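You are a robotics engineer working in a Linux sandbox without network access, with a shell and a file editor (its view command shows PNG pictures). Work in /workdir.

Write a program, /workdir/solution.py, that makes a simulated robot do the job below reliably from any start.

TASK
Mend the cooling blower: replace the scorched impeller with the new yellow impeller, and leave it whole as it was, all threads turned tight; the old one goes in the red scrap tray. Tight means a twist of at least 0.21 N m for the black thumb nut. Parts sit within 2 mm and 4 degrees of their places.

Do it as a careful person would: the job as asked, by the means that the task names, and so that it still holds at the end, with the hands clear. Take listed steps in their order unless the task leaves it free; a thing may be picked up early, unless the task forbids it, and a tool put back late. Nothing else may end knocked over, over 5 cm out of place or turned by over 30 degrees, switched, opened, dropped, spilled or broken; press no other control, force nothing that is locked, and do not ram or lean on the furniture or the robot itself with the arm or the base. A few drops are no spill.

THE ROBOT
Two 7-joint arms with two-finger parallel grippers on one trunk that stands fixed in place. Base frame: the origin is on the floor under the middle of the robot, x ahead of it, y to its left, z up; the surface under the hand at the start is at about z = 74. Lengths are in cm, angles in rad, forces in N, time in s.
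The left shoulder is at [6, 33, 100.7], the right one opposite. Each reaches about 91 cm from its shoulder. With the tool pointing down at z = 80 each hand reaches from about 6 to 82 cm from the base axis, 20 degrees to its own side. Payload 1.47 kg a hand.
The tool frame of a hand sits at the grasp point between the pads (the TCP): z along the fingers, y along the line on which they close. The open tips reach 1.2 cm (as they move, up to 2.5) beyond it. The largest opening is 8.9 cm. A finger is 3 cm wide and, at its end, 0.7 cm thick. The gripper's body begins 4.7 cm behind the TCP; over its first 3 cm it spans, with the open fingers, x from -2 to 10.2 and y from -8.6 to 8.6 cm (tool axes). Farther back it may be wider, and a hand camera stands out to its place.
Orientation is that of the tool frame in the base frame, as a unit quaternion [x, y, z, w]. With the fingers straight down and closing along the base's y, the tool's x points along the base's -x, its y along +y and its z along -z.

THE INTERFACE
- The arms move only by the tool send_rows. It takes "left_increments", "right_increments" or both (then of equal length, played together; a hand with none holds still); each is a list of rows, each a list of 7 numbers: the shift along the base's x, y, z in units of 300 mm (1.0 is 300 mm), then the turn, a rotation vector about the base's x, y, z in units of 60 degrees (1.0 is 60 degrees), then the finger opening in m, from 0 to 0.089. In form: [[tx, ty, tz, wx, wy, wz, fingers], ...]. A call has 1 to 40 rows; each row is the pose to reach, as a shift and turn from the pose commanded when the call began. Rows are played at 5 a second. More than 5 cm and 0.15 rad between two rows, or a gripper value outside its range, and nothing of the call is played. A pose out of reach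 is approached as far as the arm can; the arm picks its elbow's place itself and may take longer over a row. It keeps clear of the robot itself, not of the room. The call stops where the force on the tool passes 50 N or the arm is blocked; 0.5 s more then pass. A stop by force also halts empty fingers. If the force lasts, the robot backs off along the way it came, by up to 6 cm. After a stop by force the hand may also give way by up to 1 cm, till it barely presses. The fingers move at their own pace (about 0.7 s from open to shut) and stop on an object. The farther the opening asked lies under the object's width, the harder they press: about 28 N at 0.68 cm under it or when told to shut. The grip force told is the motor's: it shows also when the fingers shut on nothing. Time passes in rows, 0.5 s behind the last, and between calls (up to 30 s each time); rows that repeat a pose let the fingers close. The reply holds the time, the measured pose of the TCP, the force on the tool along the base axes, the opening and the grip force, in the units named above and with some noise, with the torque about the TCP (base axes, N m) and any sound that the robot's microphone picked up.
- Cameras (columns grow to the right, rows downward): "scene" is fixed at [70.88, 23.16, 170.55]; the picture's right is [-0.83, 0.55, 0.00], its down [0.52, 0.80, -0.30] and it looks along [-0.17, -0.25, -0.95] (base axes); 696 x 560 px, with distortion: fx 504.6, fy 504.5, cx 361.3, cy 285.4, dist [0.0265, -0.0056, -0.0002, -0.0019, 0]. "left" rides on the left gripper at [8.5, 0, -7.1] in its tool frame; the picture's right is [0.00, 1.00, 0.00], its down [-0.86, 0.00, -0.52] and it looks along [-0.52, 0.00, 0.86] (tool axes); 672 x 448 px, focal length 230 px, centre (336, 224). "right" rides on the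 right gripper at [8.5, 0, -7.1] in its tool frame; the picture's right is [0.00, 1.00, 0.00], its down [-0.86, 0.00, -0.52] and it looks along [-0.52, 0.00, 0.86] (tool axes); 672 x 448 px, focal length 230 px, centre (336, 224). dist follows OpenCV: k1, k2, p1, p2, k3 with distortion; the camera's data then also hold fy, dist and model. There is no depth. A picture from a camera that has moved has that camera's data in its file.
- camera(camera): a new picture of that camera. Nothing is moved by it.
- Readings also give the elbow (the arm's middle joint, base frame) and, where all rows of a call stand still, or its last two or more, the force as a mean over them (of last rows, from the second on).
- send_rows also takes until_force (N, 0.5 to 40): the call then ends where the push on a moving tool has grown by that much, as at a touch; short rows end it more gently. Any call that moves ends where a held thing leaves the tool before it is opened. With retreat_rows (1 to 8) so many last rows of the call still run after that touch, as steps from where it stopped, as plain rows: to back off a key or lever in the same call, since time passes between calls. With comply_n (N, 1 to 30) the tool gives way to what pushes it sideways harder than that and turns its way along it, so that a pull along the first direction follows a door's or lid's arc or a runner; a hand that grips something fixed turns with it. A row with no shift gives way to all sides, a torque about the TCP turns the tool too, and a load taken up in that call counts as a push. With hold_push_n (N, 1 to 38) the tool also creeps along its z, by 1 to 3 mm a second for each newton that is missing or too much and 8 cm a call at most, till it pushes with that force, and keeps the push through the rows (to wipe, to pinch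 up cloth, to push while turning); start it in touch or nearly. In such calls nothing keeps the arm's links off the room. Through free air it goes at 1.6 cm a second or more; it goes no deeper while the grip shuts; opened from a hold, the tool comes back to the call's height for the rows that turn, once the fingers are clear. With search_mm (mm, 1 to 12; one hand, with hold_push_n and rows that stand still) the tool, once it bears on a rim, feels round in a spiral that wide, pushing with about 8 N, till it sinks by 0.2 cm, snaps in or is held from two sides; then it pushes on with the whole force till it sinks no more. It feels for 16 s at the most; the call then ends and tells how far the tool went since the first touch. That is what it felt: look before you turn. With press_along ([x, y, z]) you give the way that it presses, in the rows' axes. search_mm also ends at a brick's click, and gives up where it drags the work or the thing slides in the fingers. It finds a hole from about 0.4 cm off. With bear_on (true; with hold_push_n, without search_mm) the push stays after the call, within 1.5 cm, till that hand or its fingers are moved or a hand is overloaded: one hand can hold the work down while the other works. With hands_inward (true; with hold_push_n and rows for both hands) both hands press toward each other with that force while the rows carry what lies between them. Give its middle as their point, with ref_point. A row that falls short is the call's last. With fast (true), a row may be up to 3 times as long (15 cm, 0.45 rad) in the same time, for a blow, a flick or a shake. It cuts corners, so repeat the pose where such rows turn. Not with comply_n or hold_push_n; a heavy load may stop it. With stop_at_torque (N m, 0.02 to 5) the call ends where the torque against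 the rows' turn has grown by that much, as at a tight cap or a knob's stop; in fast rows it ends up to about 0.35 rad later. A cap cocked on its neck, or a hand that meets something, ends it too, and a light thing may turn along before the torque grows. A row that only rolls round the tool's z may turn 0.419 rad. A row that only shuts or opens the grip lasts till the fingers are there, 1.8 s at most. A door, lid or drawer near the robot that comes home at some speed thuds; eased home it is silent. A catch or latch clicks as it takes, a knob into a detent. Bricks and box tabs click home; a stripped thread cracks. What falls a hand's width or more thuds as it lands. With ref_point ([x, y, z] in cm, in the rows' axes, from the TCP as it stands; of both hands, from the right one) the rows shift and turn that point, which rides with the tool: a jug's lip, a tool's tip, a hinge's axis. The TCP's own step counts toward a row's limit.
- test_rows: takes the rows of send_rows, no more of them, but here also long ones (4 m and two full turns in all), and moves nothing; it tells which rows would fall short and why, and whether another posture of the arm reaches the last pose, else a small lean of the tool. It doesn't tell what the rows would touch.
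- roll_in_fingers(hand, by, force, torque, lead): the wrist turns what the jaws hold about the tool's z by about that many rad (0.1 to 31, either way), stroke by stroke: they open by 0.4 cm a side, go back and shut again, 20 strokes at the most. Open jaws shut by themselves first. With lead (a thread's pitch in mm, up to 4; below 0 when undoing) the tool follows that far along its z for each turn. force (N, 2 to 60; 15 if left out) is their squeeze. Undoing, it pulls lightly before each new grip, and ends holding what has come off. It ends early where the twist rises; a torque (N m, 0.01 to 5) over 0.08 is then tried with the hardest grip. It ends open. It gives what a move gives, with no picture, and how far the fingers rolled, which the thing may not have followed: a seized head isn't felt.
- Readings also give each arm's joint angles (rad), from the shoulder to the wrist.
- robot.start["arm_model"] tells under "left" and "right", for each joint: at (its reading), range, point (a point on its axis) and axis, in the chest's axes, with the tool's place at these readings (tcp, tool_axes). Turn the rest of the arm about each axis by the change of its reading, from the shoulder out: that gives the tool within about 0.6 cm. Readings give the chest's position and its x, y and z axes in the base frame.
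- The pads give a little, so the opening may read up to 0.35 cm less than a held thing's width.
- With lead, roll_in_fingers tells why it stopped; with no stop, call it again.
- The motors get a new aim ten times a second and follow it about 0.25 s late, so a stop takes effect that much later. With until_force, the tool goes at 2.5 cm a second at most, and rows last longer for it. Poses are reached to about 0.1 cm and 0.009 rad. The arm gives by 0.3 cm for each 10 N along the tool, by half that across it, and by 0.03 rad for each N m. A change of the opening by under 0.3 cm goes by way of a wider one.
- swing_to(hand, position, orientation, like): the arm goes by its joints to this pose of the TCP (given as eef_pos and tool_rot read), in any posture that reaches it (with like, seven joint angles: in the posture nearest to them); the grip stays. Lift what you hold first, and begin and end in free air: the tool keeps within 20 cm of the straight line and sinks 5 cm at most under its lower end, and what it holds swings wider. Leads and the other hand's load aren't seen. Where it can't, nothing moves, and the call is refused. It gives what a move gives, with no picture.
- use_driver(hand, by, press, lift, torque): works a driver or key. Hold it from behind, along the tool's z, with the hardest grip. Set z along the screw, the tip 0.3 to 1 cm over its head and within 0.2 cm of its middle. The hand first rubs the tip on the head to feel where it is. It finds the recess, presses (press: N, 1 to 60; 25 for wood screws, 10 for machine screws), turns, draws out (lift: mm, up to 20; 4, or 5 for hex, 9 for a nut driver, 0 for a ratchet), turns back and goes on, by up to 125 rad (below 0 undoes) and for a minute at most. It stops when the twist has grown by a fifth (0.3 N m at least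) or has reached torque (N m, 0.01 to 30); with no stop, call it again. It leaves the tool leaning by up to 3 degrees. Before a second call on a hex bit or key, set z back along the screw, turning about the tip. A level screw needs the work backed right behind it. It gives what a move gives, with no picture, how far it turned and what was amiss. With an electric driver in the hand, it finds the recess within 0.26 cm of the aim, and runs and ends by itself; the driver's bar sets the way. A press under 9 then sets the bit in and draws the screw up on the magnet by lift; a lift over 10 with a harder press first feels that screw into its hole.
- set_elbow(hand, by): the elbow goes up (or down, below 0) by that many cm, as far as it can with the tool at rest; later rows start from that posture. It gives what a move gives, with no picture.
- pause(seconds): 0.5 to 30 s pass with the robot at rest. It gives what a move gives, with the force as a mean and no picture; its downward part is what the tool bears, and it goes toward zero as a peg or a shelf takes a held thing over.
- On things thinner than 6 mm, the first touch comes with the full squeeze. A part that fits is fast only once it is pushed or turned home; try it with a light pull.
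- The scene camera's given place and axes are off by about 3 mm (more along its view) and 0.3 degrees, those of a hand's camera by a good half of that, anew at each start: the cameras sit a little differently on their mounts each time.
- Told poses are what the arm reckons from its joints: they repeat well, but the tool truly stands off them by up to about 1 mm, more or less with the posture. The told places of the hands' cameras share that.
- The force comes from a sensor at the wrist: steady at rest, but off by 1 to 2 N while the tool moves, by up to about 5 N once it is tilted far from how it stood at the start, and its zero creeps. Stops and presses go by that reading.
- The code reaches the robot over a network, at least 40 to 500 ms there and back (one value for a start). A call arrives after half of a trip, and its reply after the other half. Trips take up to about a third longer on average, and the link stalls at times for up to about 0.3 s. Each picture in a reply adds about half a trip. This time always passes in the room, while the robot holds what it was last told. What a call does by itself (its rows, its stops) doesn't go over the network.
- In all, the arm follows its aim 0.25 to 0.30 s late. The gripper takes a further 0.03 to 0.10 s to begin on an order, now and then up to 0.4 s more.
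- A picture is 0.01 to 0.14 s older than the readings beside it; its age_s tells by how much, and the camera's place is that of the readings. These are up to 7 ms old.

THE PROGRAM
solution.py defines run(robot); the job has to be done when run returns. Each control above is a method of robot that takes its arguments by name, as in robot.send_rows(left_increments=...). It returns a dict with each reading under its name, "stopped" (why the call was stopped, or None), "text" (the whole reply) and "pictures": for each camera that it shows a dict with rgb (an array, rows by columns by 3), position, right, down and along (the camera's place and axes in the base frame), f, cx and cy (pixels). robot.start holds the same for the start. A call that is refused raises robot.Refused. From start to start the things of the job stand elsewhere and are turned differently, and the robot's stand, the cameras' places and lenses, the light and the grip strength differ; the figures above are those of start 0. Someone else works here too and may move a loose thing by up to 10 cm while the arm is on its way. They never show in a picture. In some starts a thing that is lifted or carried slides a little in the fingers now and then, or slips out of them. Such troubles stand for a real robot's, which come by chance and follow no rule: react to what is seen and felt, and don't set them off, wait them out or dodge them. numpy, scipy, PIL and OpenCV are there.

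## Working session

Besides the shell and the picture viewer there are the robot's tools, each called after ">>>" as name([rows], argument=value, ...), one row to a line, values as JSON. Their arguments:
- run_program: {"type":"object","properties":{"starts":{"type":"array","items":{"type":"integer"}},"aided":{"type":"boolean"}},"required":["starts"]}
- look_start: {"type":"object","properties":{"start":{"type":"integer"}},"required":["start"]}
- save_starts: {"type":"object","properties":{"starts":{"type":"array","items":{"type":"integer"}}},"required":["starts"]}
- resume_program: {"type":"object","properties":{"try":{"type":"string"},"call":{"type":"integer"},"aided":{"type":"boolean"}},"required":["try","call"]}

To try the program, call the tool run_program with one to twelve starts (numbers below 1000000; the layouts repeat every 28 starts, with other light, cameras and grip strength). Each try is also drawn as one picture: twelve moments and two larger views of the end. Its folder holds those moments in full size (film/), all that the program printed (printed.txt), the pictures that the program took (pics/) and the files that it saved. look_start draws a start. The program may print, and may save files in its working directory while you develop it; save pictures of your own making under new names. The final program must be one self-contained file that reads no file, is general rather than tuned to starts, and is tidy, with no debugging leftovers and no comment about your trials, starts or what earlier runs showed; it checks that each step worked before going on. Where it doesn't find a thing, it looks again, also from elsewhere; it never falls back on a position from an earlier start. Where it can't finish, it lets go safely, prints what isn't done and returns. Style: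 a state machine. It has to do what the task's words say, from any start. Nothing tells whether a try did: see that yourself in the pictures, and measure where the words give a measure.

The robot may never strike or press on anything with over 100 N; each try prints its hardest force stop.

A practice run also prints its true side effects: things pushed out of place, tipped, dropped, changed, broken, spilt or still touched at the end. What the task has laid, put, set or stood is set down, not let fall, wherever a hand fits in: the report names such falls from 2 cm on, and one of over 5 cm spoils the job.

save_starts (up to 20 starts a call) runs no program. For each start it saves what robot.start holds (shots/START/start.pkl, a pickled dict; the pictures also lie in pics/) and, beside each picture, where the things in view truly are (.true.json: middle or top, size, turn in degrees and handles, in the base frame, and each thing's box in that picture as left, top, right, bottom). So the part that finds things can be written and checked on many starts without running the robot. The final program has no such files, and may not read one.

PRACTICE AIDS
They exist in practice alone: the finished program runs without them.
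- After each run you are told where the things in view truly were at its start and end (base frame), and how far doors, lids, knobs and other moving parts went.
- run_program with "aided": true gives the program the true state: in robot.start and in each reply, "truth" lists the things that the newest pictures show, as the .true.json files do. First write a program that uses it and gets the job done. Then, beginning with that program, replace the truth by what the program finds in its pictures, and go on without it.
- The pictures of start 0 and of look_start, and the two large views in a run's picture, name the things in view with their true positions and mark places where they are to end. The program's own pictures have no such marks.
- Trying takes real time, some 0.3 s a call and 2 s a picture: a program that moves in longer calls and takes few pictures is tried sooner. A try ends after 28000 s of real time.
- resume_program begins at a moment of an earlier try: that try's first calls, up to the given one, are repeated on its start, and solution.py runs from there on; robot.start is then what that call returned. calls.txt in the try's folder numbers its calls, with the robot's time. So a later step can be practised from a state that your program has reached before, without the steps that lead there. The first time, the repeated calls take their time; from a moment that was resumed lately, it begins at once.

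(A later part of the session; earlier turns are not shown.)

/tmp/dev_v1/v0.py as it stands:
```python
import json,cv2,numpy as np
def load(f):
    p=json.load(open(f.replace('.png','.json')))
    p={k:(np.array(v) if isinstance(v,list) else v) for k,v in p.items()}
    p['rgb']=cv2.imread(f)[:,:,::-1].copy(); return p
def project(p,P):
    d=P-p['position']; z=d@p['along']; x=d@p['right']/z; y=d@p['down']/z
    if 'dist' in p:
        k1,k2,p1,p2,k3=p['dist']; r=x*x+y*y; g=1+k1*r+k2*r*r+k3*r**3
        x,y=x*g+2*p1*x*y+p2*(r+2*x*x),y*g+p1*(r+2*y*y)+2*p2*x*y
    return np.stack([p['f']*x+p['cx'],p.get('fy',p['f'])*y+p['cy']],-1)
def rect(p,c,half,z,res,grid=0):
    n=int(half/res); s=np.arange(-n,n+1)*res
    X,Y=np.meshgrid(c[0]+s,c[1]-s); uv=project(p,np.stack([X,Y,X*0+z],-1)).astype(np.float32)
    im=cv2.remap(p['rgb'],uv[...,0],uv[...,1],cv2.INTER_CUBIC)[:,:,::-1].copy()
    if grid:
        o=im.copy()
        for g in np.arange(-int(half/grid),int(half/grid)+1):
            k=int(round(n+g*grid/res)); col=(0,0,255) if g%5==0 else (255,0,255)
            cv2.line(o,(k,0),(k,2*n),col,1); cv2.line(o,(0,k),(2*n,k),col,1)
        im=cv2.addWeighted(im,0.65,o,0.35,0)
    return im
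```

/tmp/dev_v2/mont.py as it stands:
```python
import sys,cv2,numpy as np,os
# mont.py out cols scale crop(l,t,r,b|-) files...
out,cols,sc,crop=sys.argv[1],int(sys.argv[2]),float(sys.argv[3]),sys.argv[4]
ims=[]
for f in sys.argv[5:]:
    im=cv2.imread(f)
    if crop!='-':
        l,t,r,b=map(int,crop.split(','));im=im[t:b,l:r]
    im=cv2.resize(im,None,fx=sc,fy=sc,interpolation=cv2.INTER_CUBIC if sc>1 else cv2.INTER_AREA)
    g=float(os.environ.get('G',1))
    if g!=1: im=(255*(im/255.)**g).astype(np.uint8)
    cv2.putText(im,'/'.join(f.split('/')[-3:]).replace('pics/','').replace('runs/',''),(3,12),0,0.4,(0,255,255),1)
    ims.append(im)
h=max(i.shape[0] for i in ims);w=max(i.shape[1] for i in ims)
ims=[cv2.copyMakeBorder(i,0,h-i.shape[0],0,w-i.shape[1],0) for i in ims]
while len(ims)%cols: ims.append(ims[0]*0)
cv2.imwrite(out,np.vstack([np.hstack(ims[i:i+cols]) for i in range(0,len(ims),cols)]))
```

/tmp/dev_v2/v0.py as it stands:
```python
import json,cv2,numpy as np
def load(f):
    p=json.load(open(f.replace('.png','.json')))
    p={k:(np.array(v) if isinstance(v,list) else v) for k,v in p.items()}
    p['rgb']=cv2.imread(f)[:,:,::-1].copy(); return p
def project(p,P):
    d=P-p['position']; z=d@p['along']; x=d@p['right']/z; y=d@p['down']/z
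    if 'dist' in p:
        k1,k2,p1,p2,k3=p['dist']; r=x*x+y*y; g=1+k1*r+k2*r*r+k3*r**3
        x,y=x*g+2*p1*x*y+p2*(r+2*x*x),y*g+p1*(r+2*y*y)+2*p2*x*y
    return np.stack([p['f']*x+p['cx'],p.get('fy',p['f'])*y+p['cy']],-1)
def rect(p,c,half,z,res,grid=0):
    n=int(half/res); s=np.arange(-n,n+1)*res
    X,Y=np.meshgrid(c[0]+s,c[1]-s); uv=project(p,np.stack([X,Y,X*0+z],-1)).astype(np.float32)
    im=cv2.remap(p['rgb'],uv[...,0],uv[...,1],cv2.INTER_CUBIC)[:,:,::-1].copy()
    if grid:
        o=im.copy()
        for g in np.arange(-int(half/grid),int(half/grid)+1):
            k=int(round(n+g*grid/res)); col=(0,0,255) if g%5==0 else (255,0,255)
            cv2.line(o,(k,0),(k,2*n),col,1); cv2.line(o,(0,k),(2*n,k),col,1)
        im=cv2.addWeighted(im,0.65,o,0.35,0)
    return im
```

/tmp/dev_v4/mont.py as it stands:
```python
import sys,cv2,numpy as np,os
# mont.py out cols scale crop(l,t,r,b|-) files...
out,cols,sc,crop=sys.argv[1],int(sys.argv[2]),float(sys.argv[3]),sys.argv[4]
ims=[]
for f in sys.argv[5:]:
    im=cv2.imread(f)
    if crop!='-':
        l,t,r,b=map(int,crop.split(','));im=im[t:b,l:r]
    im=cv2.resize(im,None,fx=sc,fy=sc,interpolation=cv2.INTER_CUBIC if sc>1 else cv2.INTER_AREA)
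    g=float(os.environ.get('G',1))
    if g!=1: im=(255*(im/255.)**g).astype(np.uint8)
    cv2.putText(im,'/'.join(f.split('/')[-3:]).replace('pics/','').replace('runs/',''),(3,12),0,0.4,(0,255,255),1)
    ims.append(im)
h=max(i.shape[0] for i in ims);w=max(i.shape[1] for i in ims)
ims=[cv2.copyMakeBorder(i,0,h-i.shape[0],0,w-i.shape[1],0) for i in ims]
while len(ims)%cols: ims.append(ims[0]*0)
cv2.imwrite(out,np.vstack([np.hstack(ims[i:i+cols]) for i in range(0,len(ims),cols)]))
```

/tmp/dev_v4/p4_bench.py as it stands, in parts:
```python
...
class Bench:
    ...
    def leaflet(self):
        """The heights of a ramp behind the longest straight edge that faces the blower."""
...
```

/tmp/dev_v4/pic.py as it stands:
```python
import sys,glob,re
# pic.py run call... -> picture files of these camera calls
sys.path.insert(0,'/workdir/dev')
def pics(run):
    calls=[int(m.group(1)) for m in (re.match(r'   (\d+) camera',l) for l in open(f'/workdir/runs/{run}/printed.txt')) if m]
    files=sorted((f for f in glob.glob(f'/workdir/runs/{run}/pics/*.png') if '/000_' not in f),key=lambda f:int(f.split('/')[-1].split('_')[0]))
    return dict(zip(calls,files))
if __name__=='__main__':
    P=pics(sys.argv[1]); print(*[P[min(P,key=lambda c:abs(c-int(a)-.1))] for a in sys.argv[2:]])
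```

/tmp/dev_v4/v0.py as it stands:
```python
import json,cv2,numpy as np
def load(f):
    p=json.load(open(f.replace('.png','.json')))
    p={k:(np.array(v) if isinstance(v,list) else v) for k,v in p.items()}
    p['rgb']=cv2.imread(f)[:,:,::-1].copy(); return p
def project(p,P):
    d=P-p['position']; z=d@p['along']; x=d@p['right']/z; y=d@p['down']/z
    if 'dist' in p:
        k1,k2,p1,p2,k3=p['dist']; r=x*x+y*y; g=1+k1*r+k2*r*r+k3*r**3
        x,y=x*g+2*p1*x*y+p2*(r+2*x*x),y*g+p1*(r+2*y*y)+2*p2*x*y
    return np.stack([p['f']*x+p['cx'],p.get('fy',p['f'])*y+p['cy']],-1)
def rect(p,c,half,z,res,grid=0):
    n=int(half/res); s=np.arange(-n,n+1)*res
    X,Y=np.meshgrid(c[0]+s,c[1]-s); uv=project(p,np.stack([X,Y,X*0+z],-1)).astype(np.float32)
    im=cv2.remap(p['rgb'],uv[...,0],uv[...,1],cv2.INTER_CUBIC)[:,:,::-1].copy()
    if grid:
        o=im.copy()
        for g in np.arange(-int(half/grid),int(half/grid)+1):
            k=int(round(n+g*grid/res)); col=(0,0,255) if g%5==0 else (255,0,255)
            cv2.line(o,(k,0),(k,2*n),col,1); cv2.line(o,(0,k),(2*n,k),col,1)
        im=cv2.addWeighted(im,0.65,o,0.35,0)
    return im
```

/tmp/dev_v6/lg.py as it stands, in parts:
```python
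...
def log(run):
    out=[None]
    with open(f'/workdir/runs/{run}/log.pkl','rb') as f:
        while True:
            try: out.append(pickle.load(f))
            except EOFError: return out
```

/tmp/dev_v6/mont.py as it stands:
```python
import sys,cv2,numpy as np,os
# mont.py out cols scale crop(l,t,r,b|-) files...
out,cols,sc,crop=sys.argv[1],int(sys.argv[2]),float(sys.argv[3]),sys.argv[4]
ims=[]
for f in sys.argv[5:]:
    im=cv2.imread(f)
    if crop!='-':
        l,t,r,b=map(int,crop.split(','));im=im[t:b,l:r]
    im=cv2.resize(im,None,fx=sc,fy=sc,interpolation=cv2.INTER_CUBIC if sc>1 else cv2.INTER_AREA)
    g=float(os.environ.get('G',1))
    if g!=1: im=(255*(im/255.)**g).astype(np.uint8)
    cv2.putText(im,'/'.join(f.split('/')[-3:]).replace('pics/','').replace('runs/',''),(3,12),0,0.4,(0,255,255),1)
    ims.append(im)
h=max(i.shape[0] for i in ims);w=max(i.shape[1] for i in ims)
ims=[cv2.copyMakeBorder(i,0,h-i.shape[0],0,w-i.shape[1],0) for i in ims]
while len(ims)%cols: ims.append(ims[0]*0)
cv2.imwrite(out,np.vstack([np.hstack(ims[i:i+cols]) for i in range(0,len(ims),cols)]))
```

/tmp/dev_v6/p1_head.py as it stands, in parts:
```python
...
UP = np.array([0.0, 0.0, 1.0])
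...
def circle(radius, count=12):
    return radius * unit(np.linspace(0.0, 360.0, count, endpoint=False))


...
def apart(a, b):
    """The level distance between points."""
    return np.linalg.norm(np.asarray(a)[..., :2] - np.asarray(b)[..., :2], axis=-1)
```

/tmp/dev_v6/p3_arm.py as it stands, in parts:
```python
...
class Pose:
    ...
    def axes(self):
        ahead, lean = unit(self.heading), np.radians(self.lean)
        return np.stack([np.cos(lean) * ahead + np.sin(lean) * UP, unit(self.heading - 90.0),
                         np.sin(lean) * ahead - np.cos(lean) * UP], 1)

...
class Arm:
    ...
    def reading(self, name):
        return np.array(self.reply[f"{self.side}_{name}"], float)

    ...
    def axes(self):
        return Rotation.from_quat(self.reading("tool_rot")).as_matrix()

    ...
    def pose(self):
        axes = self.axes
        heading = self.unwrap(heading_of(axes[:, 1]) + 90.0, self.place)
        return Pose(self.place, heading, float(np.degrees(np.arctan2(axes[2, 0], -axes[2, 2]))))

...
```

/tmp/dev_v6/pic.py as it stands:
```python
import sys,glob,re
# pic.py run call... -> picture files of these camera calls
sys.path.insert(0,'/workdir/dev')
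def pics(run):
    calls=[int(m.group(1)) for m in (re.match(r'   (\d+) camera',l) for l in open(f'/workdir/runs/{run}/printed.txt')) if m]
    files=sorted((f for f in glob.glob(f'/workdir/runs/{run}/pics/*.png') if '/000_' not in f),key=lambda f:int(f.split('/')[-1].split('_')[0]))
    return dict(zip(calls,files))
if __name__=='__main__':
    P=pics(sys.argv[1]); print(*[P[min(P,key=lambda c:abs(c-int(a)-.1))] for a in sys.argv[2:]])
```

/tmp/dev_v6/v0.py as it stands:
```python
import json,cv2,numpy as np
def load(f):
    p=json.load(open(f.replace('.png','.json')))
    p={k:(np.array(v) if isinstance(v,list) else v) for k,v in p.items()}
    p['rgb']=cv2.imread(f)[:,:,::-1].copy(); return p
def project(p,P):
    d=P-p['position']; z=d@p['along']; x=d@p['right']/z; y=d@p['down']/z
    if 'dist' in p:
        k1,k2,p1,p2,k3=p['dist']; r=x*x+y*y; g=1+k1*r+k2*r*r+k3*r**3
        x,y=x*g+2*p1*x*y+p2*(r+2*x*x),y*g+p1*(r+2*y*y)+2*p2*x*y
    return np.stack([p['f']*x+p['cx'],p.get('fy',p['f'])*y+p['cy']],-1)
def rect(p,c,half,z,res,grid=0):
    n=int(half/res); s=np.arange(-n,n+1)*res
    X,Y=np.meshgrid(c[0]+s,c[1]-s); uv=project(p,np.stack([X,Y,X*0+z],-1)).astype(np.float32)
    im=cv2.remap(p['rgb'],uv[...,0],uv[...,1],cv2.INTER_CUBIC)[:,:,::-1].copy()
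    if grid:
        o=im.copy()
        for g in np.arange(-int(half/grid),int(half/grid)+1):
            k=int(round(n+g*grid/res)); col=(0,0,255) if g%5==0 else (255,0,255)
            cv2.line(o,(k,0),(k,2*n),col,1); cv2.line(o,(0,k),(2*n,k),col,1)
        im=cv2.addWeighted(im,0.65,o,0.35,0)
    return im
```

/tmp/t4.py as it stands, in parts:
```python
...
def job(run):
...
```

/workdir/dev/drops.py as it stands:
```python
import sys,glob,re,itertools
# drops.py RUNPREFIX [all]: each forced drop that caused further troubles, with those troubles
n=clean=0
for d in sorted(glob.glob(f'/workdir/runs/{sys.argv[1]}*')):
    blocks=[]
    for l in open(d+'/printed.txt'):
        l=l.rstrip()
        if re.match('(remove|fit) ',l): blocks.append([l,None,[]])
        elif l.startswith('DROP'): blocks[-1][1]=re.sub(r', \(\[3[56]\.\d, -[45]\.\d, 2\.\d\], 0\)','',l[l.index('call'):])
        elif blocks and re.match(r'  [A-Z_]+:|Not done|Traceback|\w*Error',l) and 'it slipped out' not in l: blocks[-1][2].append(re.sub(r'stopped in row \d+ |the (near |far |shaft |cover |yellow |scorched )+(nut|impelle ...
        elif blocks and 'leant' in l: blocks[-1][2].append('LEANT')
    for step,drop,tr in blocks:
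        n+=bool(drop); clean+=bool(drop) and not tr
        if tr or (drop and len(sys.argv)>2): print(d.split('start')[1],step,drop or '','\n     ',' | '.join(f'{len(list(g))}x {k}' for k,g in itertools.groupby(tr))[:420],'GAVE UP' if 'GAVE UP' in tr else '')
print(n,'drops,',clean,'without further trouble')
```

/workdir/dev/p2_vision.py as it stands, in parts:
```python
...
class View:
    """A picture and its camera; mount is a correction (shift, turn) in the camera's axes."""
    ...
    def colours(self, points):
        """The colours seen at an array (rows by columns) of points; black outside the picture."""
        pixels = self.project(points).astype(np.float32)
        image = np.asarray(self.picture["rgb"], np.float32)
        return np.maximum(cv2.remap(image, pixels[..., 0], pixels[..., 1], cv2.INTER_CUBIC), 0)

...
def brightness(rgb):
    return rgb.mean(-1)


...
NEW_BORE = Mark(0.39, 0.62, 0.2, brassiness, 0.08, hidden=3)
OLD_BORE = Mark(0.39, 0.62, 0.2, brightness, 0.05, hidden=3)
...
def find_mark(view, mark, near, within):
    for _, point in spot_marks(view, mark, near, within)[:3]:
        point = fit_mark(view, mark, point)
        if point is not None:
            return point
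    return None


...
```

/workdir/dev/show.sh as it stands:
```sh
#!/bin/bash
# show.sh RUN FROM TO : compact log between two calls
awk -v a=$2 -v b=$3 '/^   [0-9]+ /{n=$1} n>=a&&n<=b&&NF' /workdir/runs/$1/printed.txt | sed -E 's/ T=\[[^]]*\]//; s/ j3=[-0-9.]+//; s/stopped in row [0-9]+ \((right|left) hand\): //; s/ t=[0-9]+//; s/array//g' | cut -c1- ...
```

```bash
cd /workdir; dev/show.sh 021_start101 360 470 | grep "#\|^  [A-Z]\|truth" | head -30; n=$(grep -m1 -B3 "does not sit home" runs/021_start101/printed.txt | grep camera | awk '{print $1}'); echo $n; grep -h "on stud yellow" runs/0[12][04]_*/printed.txt | wc -l;  python3 dev/mont.py /tmp/m.png 3 2 226,60,446,280 $(python3 dev/pic.py 021_start101 $n $((n+4)) 361) $(python3 dev/pic.py 021_start151 367) $(python3 dev/pic.py 021_start115 460) $(python3 dev/pic.py 021_start111 421)
```

```text
   # ranged yellow impeller None None
   # upset None
   # ranged yellow impeller None None
   # upset None
   # ranged yellow impeller None None
   # upset None
   # ranged yellow impeller None None
   # upset None
   # ranged yellow impeller None None
   # upset None
   # ranged yellow impeller None [50.966 -1.703 81.363]
   # pick right 0.0 34.839 True [50.966 -1.703 84.563] None 1.462 126.038
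  LOCATE: the yellow impeller is no longer where it was seen
   # ranged yellow impeller None [56.51  -2.998 78.876]
   # pick right 0.0 14.71 True [56.51  -2.998 82.076] [56.41  -3.082 82.076] 1.462 123.251
      truth yellow impeller (40.5, 11.5, 75.6) 25.0 0
   # ranged yellow impeller (([40.56 , 11.578, 73.99 ]), 0.0) [40.492 11.538 73.84 ]
   # pick right 0.0 52.215 True [40.56  11.578 77.19 ] [40.51  11.545 77.19 ] 0.0 122.995
      truth yellow impeller (40.5, 11.6, 75.6) 25.0 0
   # held [-0.013  0.005 -0.005]
      truth yellow impeller (56.5, -2.9, 86.9) 3.0 0
   # load yellow impeller [-0.011  0.004 -0.   ]
   # entry [ 0.044 -0.098  3.66 ]
   # seated [ 0.034 -0.108 -0.04 ]
      truth yellow impeller (56.5, -3.0, 80.6) 3.0 0
  LIFT_OFF: the yellow impeller does not sit home
454
33
```

View /tmp/m.png

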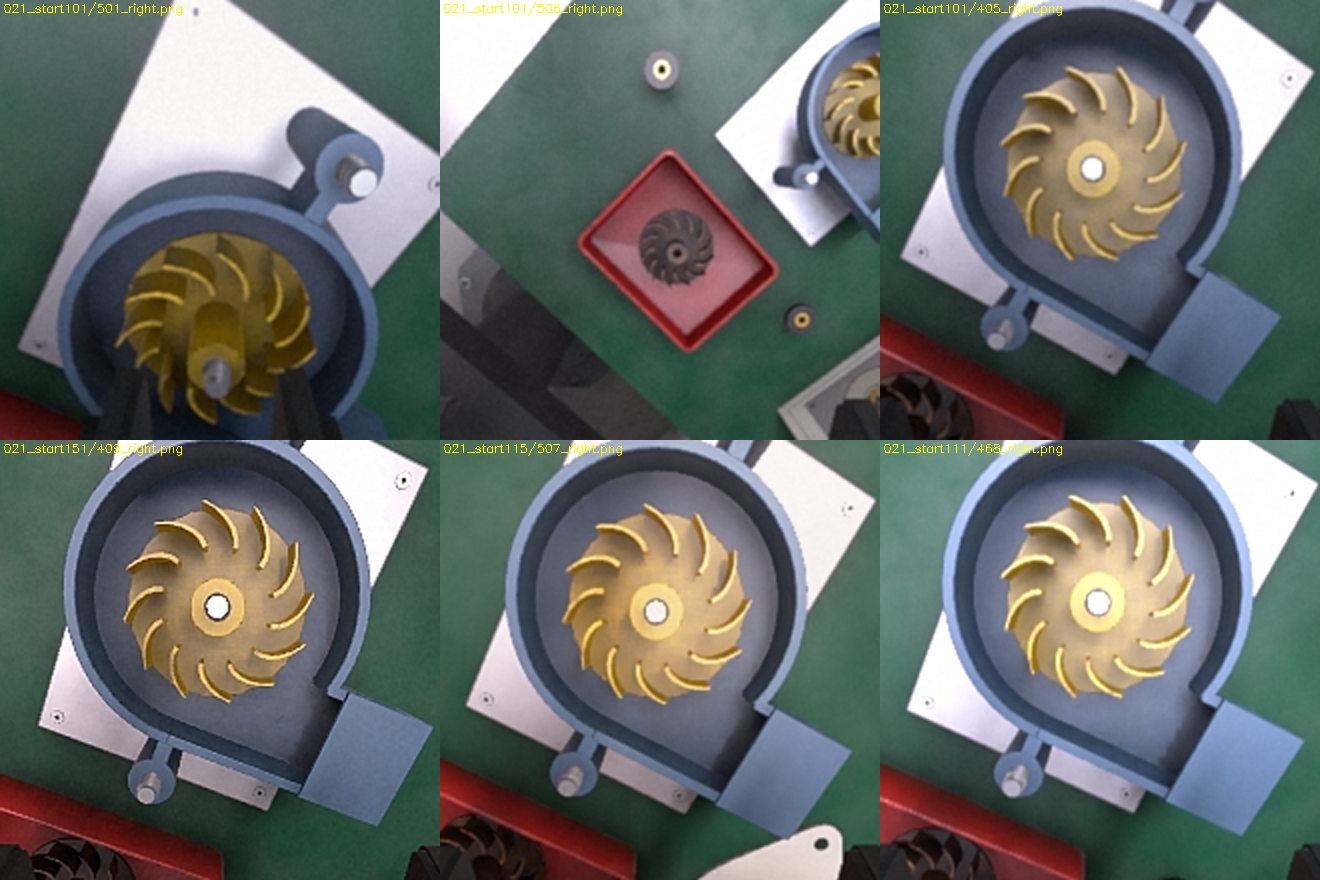

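```bash
cd /workdir; dev/show.sh 021_start100 540 600 | grep "#\|^  [A-Z]\|truth" | head -9;  dev/show.sh 021_start104 330 440 125| grep "#\|truth\|STOP" | head -22; dev/show.sh 021_start105 381 420 125| grep "#\|truth\|STOP" | head -6; dev/show.sh 021_start109 195 230 125| grep "#\|truth\|STOP" | head -6; n=$(grep -m1 -B4 "cover is no longer" runs/021_start100/printed.txt | grep camera | awk '{print $1}'); python3 dev/mont.py /tmp/m.png 3 1.3 166,30,506,330 $(python3 dev/pic.py 021_start100 541 $n) $(python3 dev/pic.py 021_start104 331) $(python3 dev/pic.py 021_start105 384) $(python3 dev/pic.py 021_start109 198) $(python3 dev/pic.py 021_start103 329)
```

```text
   # ranged cover (([57.649,  2.067, 74.09 ]), np.float64(-10.156362308169061)) [57.646  2.375 74.556]
   # pick right 0.0 89.813 True [57.646  2.375 77.556] None -0.187 118.496
  LOCATE: the cover is no longer where it was seen
   # ranged cover (([57.673,  2.066, 74.09 ]), np.float64(-10.291353850141226)) [57.649  2.378 74.537]
   # pick right 0.0 66.412 True [57.649  2.378 77.537] None -0.187 118.485
  LOCATE: the cover is no longer where it was seen
   # ranged cover (([57.657,  2.057, 74.09 ]), np.float64(-10.247642770117686)) [57.651  2.376 74.508]
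   # pick right 0.0 -29.59 True [57.651  2.376 77.508] None -0.187 118.473
  LOCATE: the cover is no longer where it was seen
   # ranged yellow impeller (([70.216,  1.894, 74.06 ]), 0.0) [70.212  2.087 74.   ]
   # pick right 9.0 28.521 True [70.216  1.894 77.26 ] [70.04   1.977 77.26 ] 0.0 111.574
   338 r 14 p=[69.95, 1.91, 79.44] h=28.6 F=[-0.2, -0.2, 0.9] w=3.41 g=0.1 {'until_force': 4.0} STOP the force on the tool ch
   # ranged yellow impeller (([70.258,  1.791, 74.06 ]), 0.0) [70.257  2.106 74.338]
   # pick right 9.0 12.435 True [70.258  1.791 77.26 ] [70.027  2.084 77.26 ] 0.0 111.377
   354 r 14 p=[69.95, 1.96, 79.41] h=12.9 F=[0.0, -0.4, 0.6] w=3.41 g=0.0 {'until_force': 4.0} STOP the force on the tool cha
   # ranged yellow impeller (([70.225,  1.884, 74.06 ]), 0.0) [70.261  2.131 74.1  ]
   # pick right 9.0 44.511 True [70.225  1.884 77.26 ] [70.215  2.053 77.26 ] 0.0 111.354
   370 r 14 p=[70.1, 1.88, 79.37] h=44.6 F=[0.1, 0.2, 1.0] w=3.41 g=0.1 {'until_force': 4.0} STOP the force on the tool chang
   # ranged yellow impeller (([70.219,  1.869, 74.06 ]), 0.0) [70.254  2.136 74.113]
   # pick right 9.0 -3.497 True [70.219  1.869 77.26 ] [70.099  2.16  77.26 ] 0.0 110.703
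   390 r 14 p=[69.98, 2.13, 79.31] h=-3.7 F=[0.0, -0.7, 0.7] w=3.37 g=0.3 {'until_force': 4.0} STOP the force on the tool cha
      truth yellow impeller (70.3, 2.0, 76.0) 65.0 7
   # ranged yellow impeller (([70.292,  1.825, 74.06 ]), 0.0) [70.309  2.111 74.318]
   # pick right 9.0 60.445 True [70.292  1.825 77.26 ] [70.253  1.944 77.26 ] 0.0 110.63
   409 r 14 p=[70.21, 1.82, 79.32] h=60.3 F=[0.2, -0.4, 1.1] w=3.43 g=0.2 {'until_force': 4.0} STOP the force on the tool cha
      truth yellow impeller (70.2, 2.0, 76.0) 64.0 7
   # ranged yellow impeller (([70.166,  1.857, 74.06 ]), 0.0) [70.257  2.159 74.308]
   # pick right 12.0 -19.486 True [70.166  1.857 77.26 ] [70.11   2.202 77.26 ] 0.0 110.61
      truth yellow impeller (70.4, 2.0, 75.7) 67.0 0
   # held [ 0.417  0.055 -0.028]
      truth yellow impeller (61.5, -7.9, 86.9) 111.0 1
   # ranged yellow impeller (([74.231, -0.384, 74.04 ]), 0.0) [74.275 -0.532 74.38 ]
   # pick right 15.0 25.425 True [74.275 -0.532 77.58 ] [74.402 -0.581 77.58 ] -5.414 110.618
   391 r 14 p=[74.39, -0.53, 80.0] h=25.4 F=[-0.2, -0.8, 1.0] w=3.44 g=0.0 {'until_force': 4.0} STOP the force on the tool ch
      truth yellow impeller (74.2, 0.8, 75.6) 107.0 180
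   # ranged yellow impeller (([74.234,  0.753, 74.04 ]), 0.0) [74.261  0.853 73.824]
   # pick right 15.0 10.312 True [74.234  0.753 77.24 ] [74.298  0.813 77.24 ] 0.0 109.195
   # ranged cover None [57.159  3.371 73.835]
   # pick right 0.0 89.919 True [57.159  3.371 76.835] [57.106  3.389 76.835] -0.081 118.046
   207 r 14 p=[57.15, 3.42, 78.83] h=89.7 F=[0.0, -0.2, 0.7] w=7.15 g=0.3 {'until_force': 4.0} STOP the force on the tool cha
   # ranged cover None [57.156  3.386 73.802]
   # pick right 0.0 67.432 True [57.156  3.386 76.802] [57.109  3.357 76.802] -0.081 118.027
   223 r 14 p=[57.12, 3.41, 78.8] h=67.4 F=[0.3, -0.4, 0.8] w=7.15 g=0.5 {'until_force': 4.0} STOP the force on the tool chan
```

View /tmp/m.png

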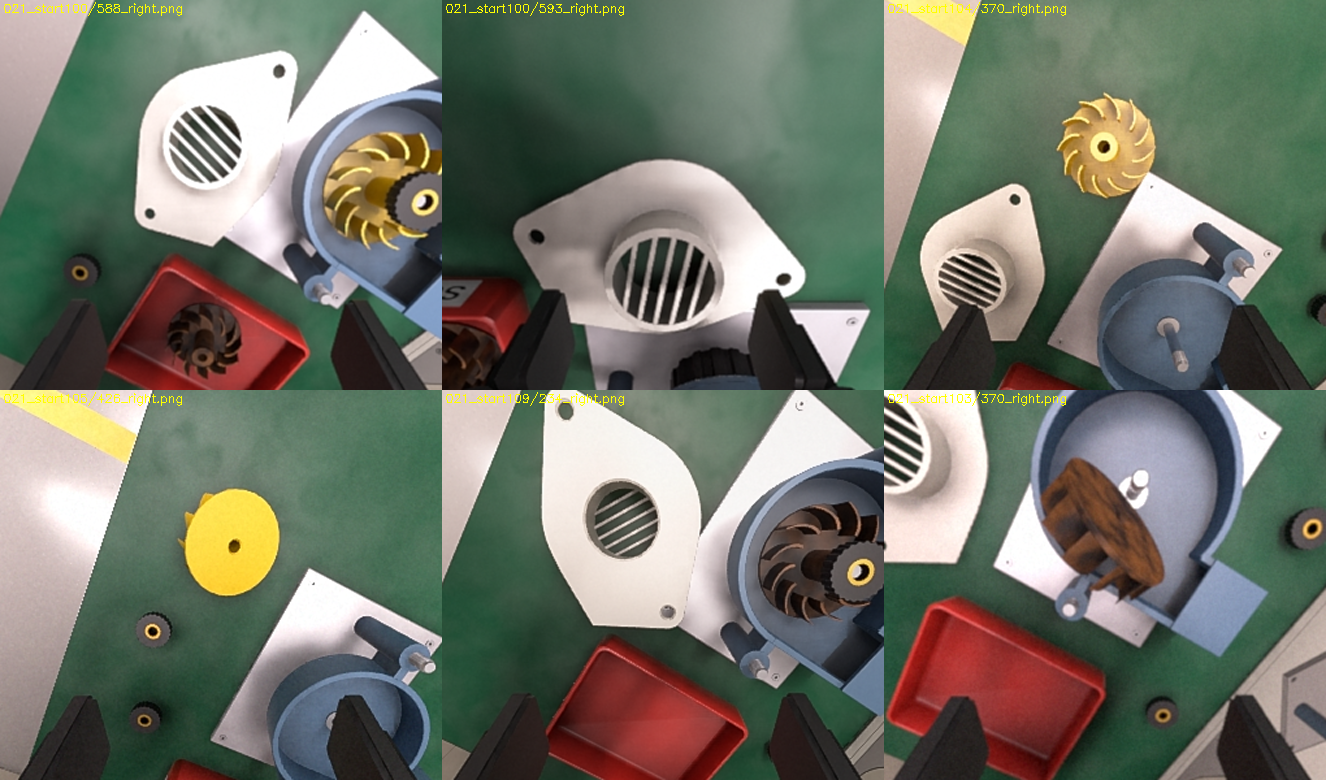

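```bash
cd /workdir && dev/show.sh 021_start104 286 318 110 | grep -v "set_elbow" | head -40; cat > /tmp/t10.py <<'E'
import sys; sys.path.insert(0,'/tmp')
from t4 import *
import glob
def blades(view,top):
    rings=np.log(brightness(view.colours(top-1.2*UP+np.array([circle(r,96) for r in (2.1,2.35,2.6)])))+12)
    S=np.abs(np.fft.rfft(rings,axis=1)).mean(0)/48
    return S[11:14].max(), S[11:14].max()/np.r_[S[6:10],S[15:19]].mean(), S[6:20].argmax()+6
out={}
for d in sorted(glob.glob('runs/02[01]_start*')):
    r=d.split('/')[1]; P=pics(r); L=log(r); n={}
    for k in sorted(P):
        if 'scene' in P[k]: continue
        cam=list(L[k][2]['pictures'].values())[0]
        for t in L[k][2]['truth']:
            if 'impeller' not in t['name'] or t['centre'][2]>78: continue
            c=np.array(t['centre']); rel=np.array(cam['position'])-c
            if not (18<rel[2]<30 and apart(rel,(0,0))<8): continue
            key=(t['name'],t['tilt']>90)
            n[key]=n.get(key,0)+1
            if n[key]>(12 if key[1] else 3): continue
            v=View(load(P[k])); m=find_mark(v,NEW_BORE if 'yel' in t['name'] else OLD_BORE,c+1.6*UP,1.0)
            if m is not None: out.setdefault(key,[]).append(blades(v,m))
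for k,v in out.items(): print(k,len(v),np.percentile(v,[0,10,50,100],axis=0).T.round(3).tolist())
E
python3 /tmp/t10.py; cat > /tmp/t11.py <<'E'
import sys; sys.path.insert(0,'/tmp')
from t4 import *
import glob
for d in sorted(glob.glob('runs/020_start*'))+['runs/021_start111','runs/010_start10','runs/014_start41','runs/014_start29']:
    r=d.split('/')[1]; j,_=job(r); L=log(r); a=j.right; g=j.bench.grid
    m=j.bench.leaflet>0; pts=g.points[m]+j.bench.leaflet[m][:,None]*UP
    from scipy.spatial import cKDTree; T=cKDTree(pts); res=[]
    for n,(name,k,l) in enumerate(L[1:],1):
        if name!='send_rows' or 'right_increments' not in k or n<12: continue
        a.reply=l; along=a.axes[:,2]; w=a.place-a.wrist_back*along; s=w-a.reading('elbow'); s-=(s@along)*along; w5=w-a.wrist_aside*s/np.linalg.norm(s)
        ds=[T.query(w5+f*(a.reading('elbow')-w5))[0] for f in (0,.25,.5,.75,1)]
        res.append((round(min(ds),1),np.round(ds,0).tolist(),n,round(a.pose.lean),'LEANT' if 'leant' in l['text'] else ''))
    print(r,sorted(res)[0],[x for x in res if x[-1]][:3])
E
python3 /tmp/t11.py | sed 's/np.float64//g'
```

```text
   286 r 1 p=[43.8, -6.39, 90.11] h=35.2 F=[0.2, -0.1, 0.0] w=2.6 g=0.1   EXTRA ['heard: thud']
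   287 r 1 p=[43.8, -6.39, 90.11] h=35.2 F=[0.1, -0.2, 0.2] w=0.0 g=22.6   
   288 camera scene
      truth scorched impeller (43.7, -6.4, 76.0) -170.0 0
DROP remove scorched impeller call 288 from [-17.7, 1.6, 16.0] to [([-17.8, 1.6, 1.9], 0)]
  SCRAP: it slipped out of the fingers
   289 r 2 p=[42.93, -6.99, 89.34] h=35.2 F=[0.3, -0.2, 0.1] w=8.89 g=0.1   
   290 camera right
   291 r 3 p=[38.59, -1.8, 89.32] h=43.6 F=[0.4, -0.3, 0.0] w=8.89 g=0.0   
   292 camera right
   # ranged scorched impeller (([43.712, -6.496, 74.06 ]), 0.0) [43.712 -6.485 74.115]
   293 r 3 p=[43.74, -6.54, 87.59] h=35.4 F=[0.2, -0.2, 0.3] w=3.37 g=0.1   
   294 r 10 p=[43.69, -6.47, 82.74] h=35.4 F=[0.1, -0.3, 0.2] w=3.37 g=0.0 {'until_force': 8.0}  
   295 camera right
   # pick right 0.0 35.103 True [43.712 -6.496 77.26 ] [43.571 -6.585 77.26 ] 0.0 127.515
   296 r 1 p=[43.62, -6.54, 82.77] h=35.4 F=[0.2, 0.0, 0.0] w=3.37 g=0.0   
   297 r 1 p=[43.56, -6.63, 82.75] h=35.4 F=[0.1, -0.2, 0.4] w=3.37 g=0.0   
   298 r 14 p=[43.56, -6.57, 78.9] h=35.4 F=[0.1, 0.1, 0.8] w=3.37 g=0.1 {'until_force': 4.0} STOP the force o
   299 r 1 p=[43.57, -6.55, 79.02] h=35.4 F=[-0.1, -0.5, 2.6] w=1.8 g=27.9   
   300 camera right
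      truth scorched impeller (43.8, -6.4, 76.0) -172.0 0
   # held [-0.081  0.024  0.274]
   301 r 1 p=[43.57, -6.55, 79.02] h=35.4 F=[-0.1, -0.6, 2.7] w=1.8 g=28.2   
   302 r 4 p=[43.53, -6.59, 79.88] h=35.4 F=[0.2, -0.1, -0.5] w=1.8 g=27.9 {'until_force': 15.0}  
   303 r 7 p=[43.55, -6.6, 90.33] h=35.4 F=[0.5, -0.2, -0.4] w=1.8 g=27.7   
   304 r 1 p=[43.75, -6.31, 90.3] h=34.9 F=[0.1, -0.3, 0.0] w=1.8 g=28.0   
   305 r 11 p=[43.82, -6.41, 85.05] h=34.9 F=[0.1, -0.3, -0.4] w=1.8 g=28.4 {'until_force': 8.0}  
   306 camera right
      truth scorched impeller (44.0, -6.3, 82.0) -173.0 1
   307 r 19 p=[43.87, -6.37, 80.47] h=34.9 F=[0.4, -0.2, -0.2] w=1.8 g=27.8 {'until_force': 6.0}  
   308 r 13 p=[43.88, -6.33, 79.05] h=34.9 F=[0.2, 0.0, 0.4] w=1.8 g=27.8 {'until_force': 3.0} STOP the force 
   309 r 1 p=[43.83, -6.36, 79.03] h=34.9 F=[0.0, -0.1, 0.2] w=3.41 g=0.2   
   310 r 6 p=[43.77, -6.4, 87.6] h=34.9 F=[0.0, 0.2, -0.2] w=3.41 g=0.1   
   311 r 10 p=[63.34, -8.61, 107.33] h=23.2 F=[0.2, -0.2, 0.3] w=8.84 g=0.1   
   312 camera right
      truth scorched impeller (44.1, -6.2, 76.0) -173.0 0
   313 r 8 p=[42.03, -4.29, 107.38] h=38.5 F=[0.1, -0.6, 0.1] w=8.84 g=0.0   
   314 camera right
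   315 camera scene
fit the yellow impeller
('yellow impeller', False) 40 [[0.091, 0.107, 0.133, 0.288], [1.158, 1.993, 12.369, 21.092], [6.0, 11.0, 12.0, 12.0]]
('scorched impeller', False) 38 [[0.127, 0.205, 0.269, 0.385], [6.063, 7.471, 9.604, 14.32], [12.0, 12.0, 12.0, 12.0]]
('yellow impeller', True) 12 [[0.001, 0.001, 0.002, 0.004], [0.524, 0.777, 1.081, 1.844], [6.0, 6.1, 13.5, 19.0]]
020_start121 (10.0, [13.0, 12.0, 10.0, 10.0, 11.0], 156, 0, '') []
020_start125 (10.4, [17.0, 14.0, 12.0, 11.0, 10.0], 157, 6, '') []
020_start128 (9.9, [16.0, 13.0, 11.0, 10.0, 11.0], 157, 0, '') []
020_start130 (16.3, [16.0, 17.0, 17.0, 18.0, 18.0], 155, 0, '') []
020_start136 (15.0, [16.0, 16.0, 15.0, 15.0, 15.0], 160, 0, '') []
020_start138 (17.2, [17.0, 19.0, 22.0, 26.0, 31.0], 93, 0, '') []
020_start150 (11.7, [12.0, 12.0, 14.0, 19.0, 24.0], 157, 0, '') []
020_start159 (9.2, [15.0, 13.0, 11.0, 9.0, 10.0], 159, 0, '') []
020_start166 (18.0, [18.0, 19.0, 19.0, 20.0, 20.0], 278, 15, '') []
020_start174 (9.2, [14.0, 12.0, 10.0, 9.0, 10.0], 160, 0, '') []
020_start177 (10.3, [13.0, 12.0, 10.0, 10.0, 11.0], 160, 0, '') []
020_start191 (11.0, [14.0, 13.0, 12.0, 11.0, 11.0], 158, 0, '') []
021_start111 (6.5, [9.0, 8.0, 8.0, 7.0, 6.0], 244, 42, '') [(8.0, [8.0, 8.0, 9.0, 11.0, 15.0], 252, 43, 'LEANT'), (8.0, [8.0, 8.0, 9.0, 10.0, 14.0], 253, 44, 'LEANT'), (10.8, [11.0, 11.0, 12.0, 15.0, 19.0], 254, 42, 'LEANT')]
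010_start10 (7.8, [19.0, 16.0, 13.0, 10.0, 8.0], 377, 42, 'LEANT') [(9.7, [19.0, 17.0, 14.0, 12.0, 10.0], 304, 42, 'LEANT'), (9.4, [19.0, 16.0, 14.0, 12.0, 9.0], 309, 42, 'LEANT'), (8.5, [19.0, 17.0, 14.0, 11.0, 8.0], 325, 42, 'LEANT')]
014_start41 (11.0, [17.0, 15.0, 13.0, 11.0, 11.0], 114, 6, '') []
014_start29 (8.9, [9.0, 10.0, 15.0, 21.0, 28.0], 336, 0, '') []
```

```bash
cd /workdir; wc -l dev/*.py; cat dev/build.sh
```

```text
   29 dev/debug.py
   15 dev/drops.py
   25 dev/e1.py
   22 dev/e2.py
   30 dev/e3.py
   41 dev/e4.py
    8 dev/lg.py
   17 dev/mont.py
   15 dev/moved.py
   73 dev/p1_head.py
  336 dev/p2_vision.py
  188 dev/p3_arm.py
  177 dev/p4_bench.py
  792 dev/p5_job.py
    9 dev/pic.py
    4 dev/sub.py
   22 dev/v0.py
   35 dev/x_drop.py
    3 dev/x_first.py
   29 dev/x_slip.py
   33 dev/x_tight.py
   57 dev/xlib.py
 1960 total
#!/bin/bash
# build.sh [debug [extra files]] : without debug, dbg(...) lines are stripped
cd /workdir
if [ "$1" = debug ]; then shift; cat dev/p[1-5]_*.py dev/debug.py "$@" > solution.py
else cat dev/p[1-5]_*.py | grep -v '^\s*dbg(' > solution.py; fi
python3 -m py_compile solution.py && wc -l solution.py
```

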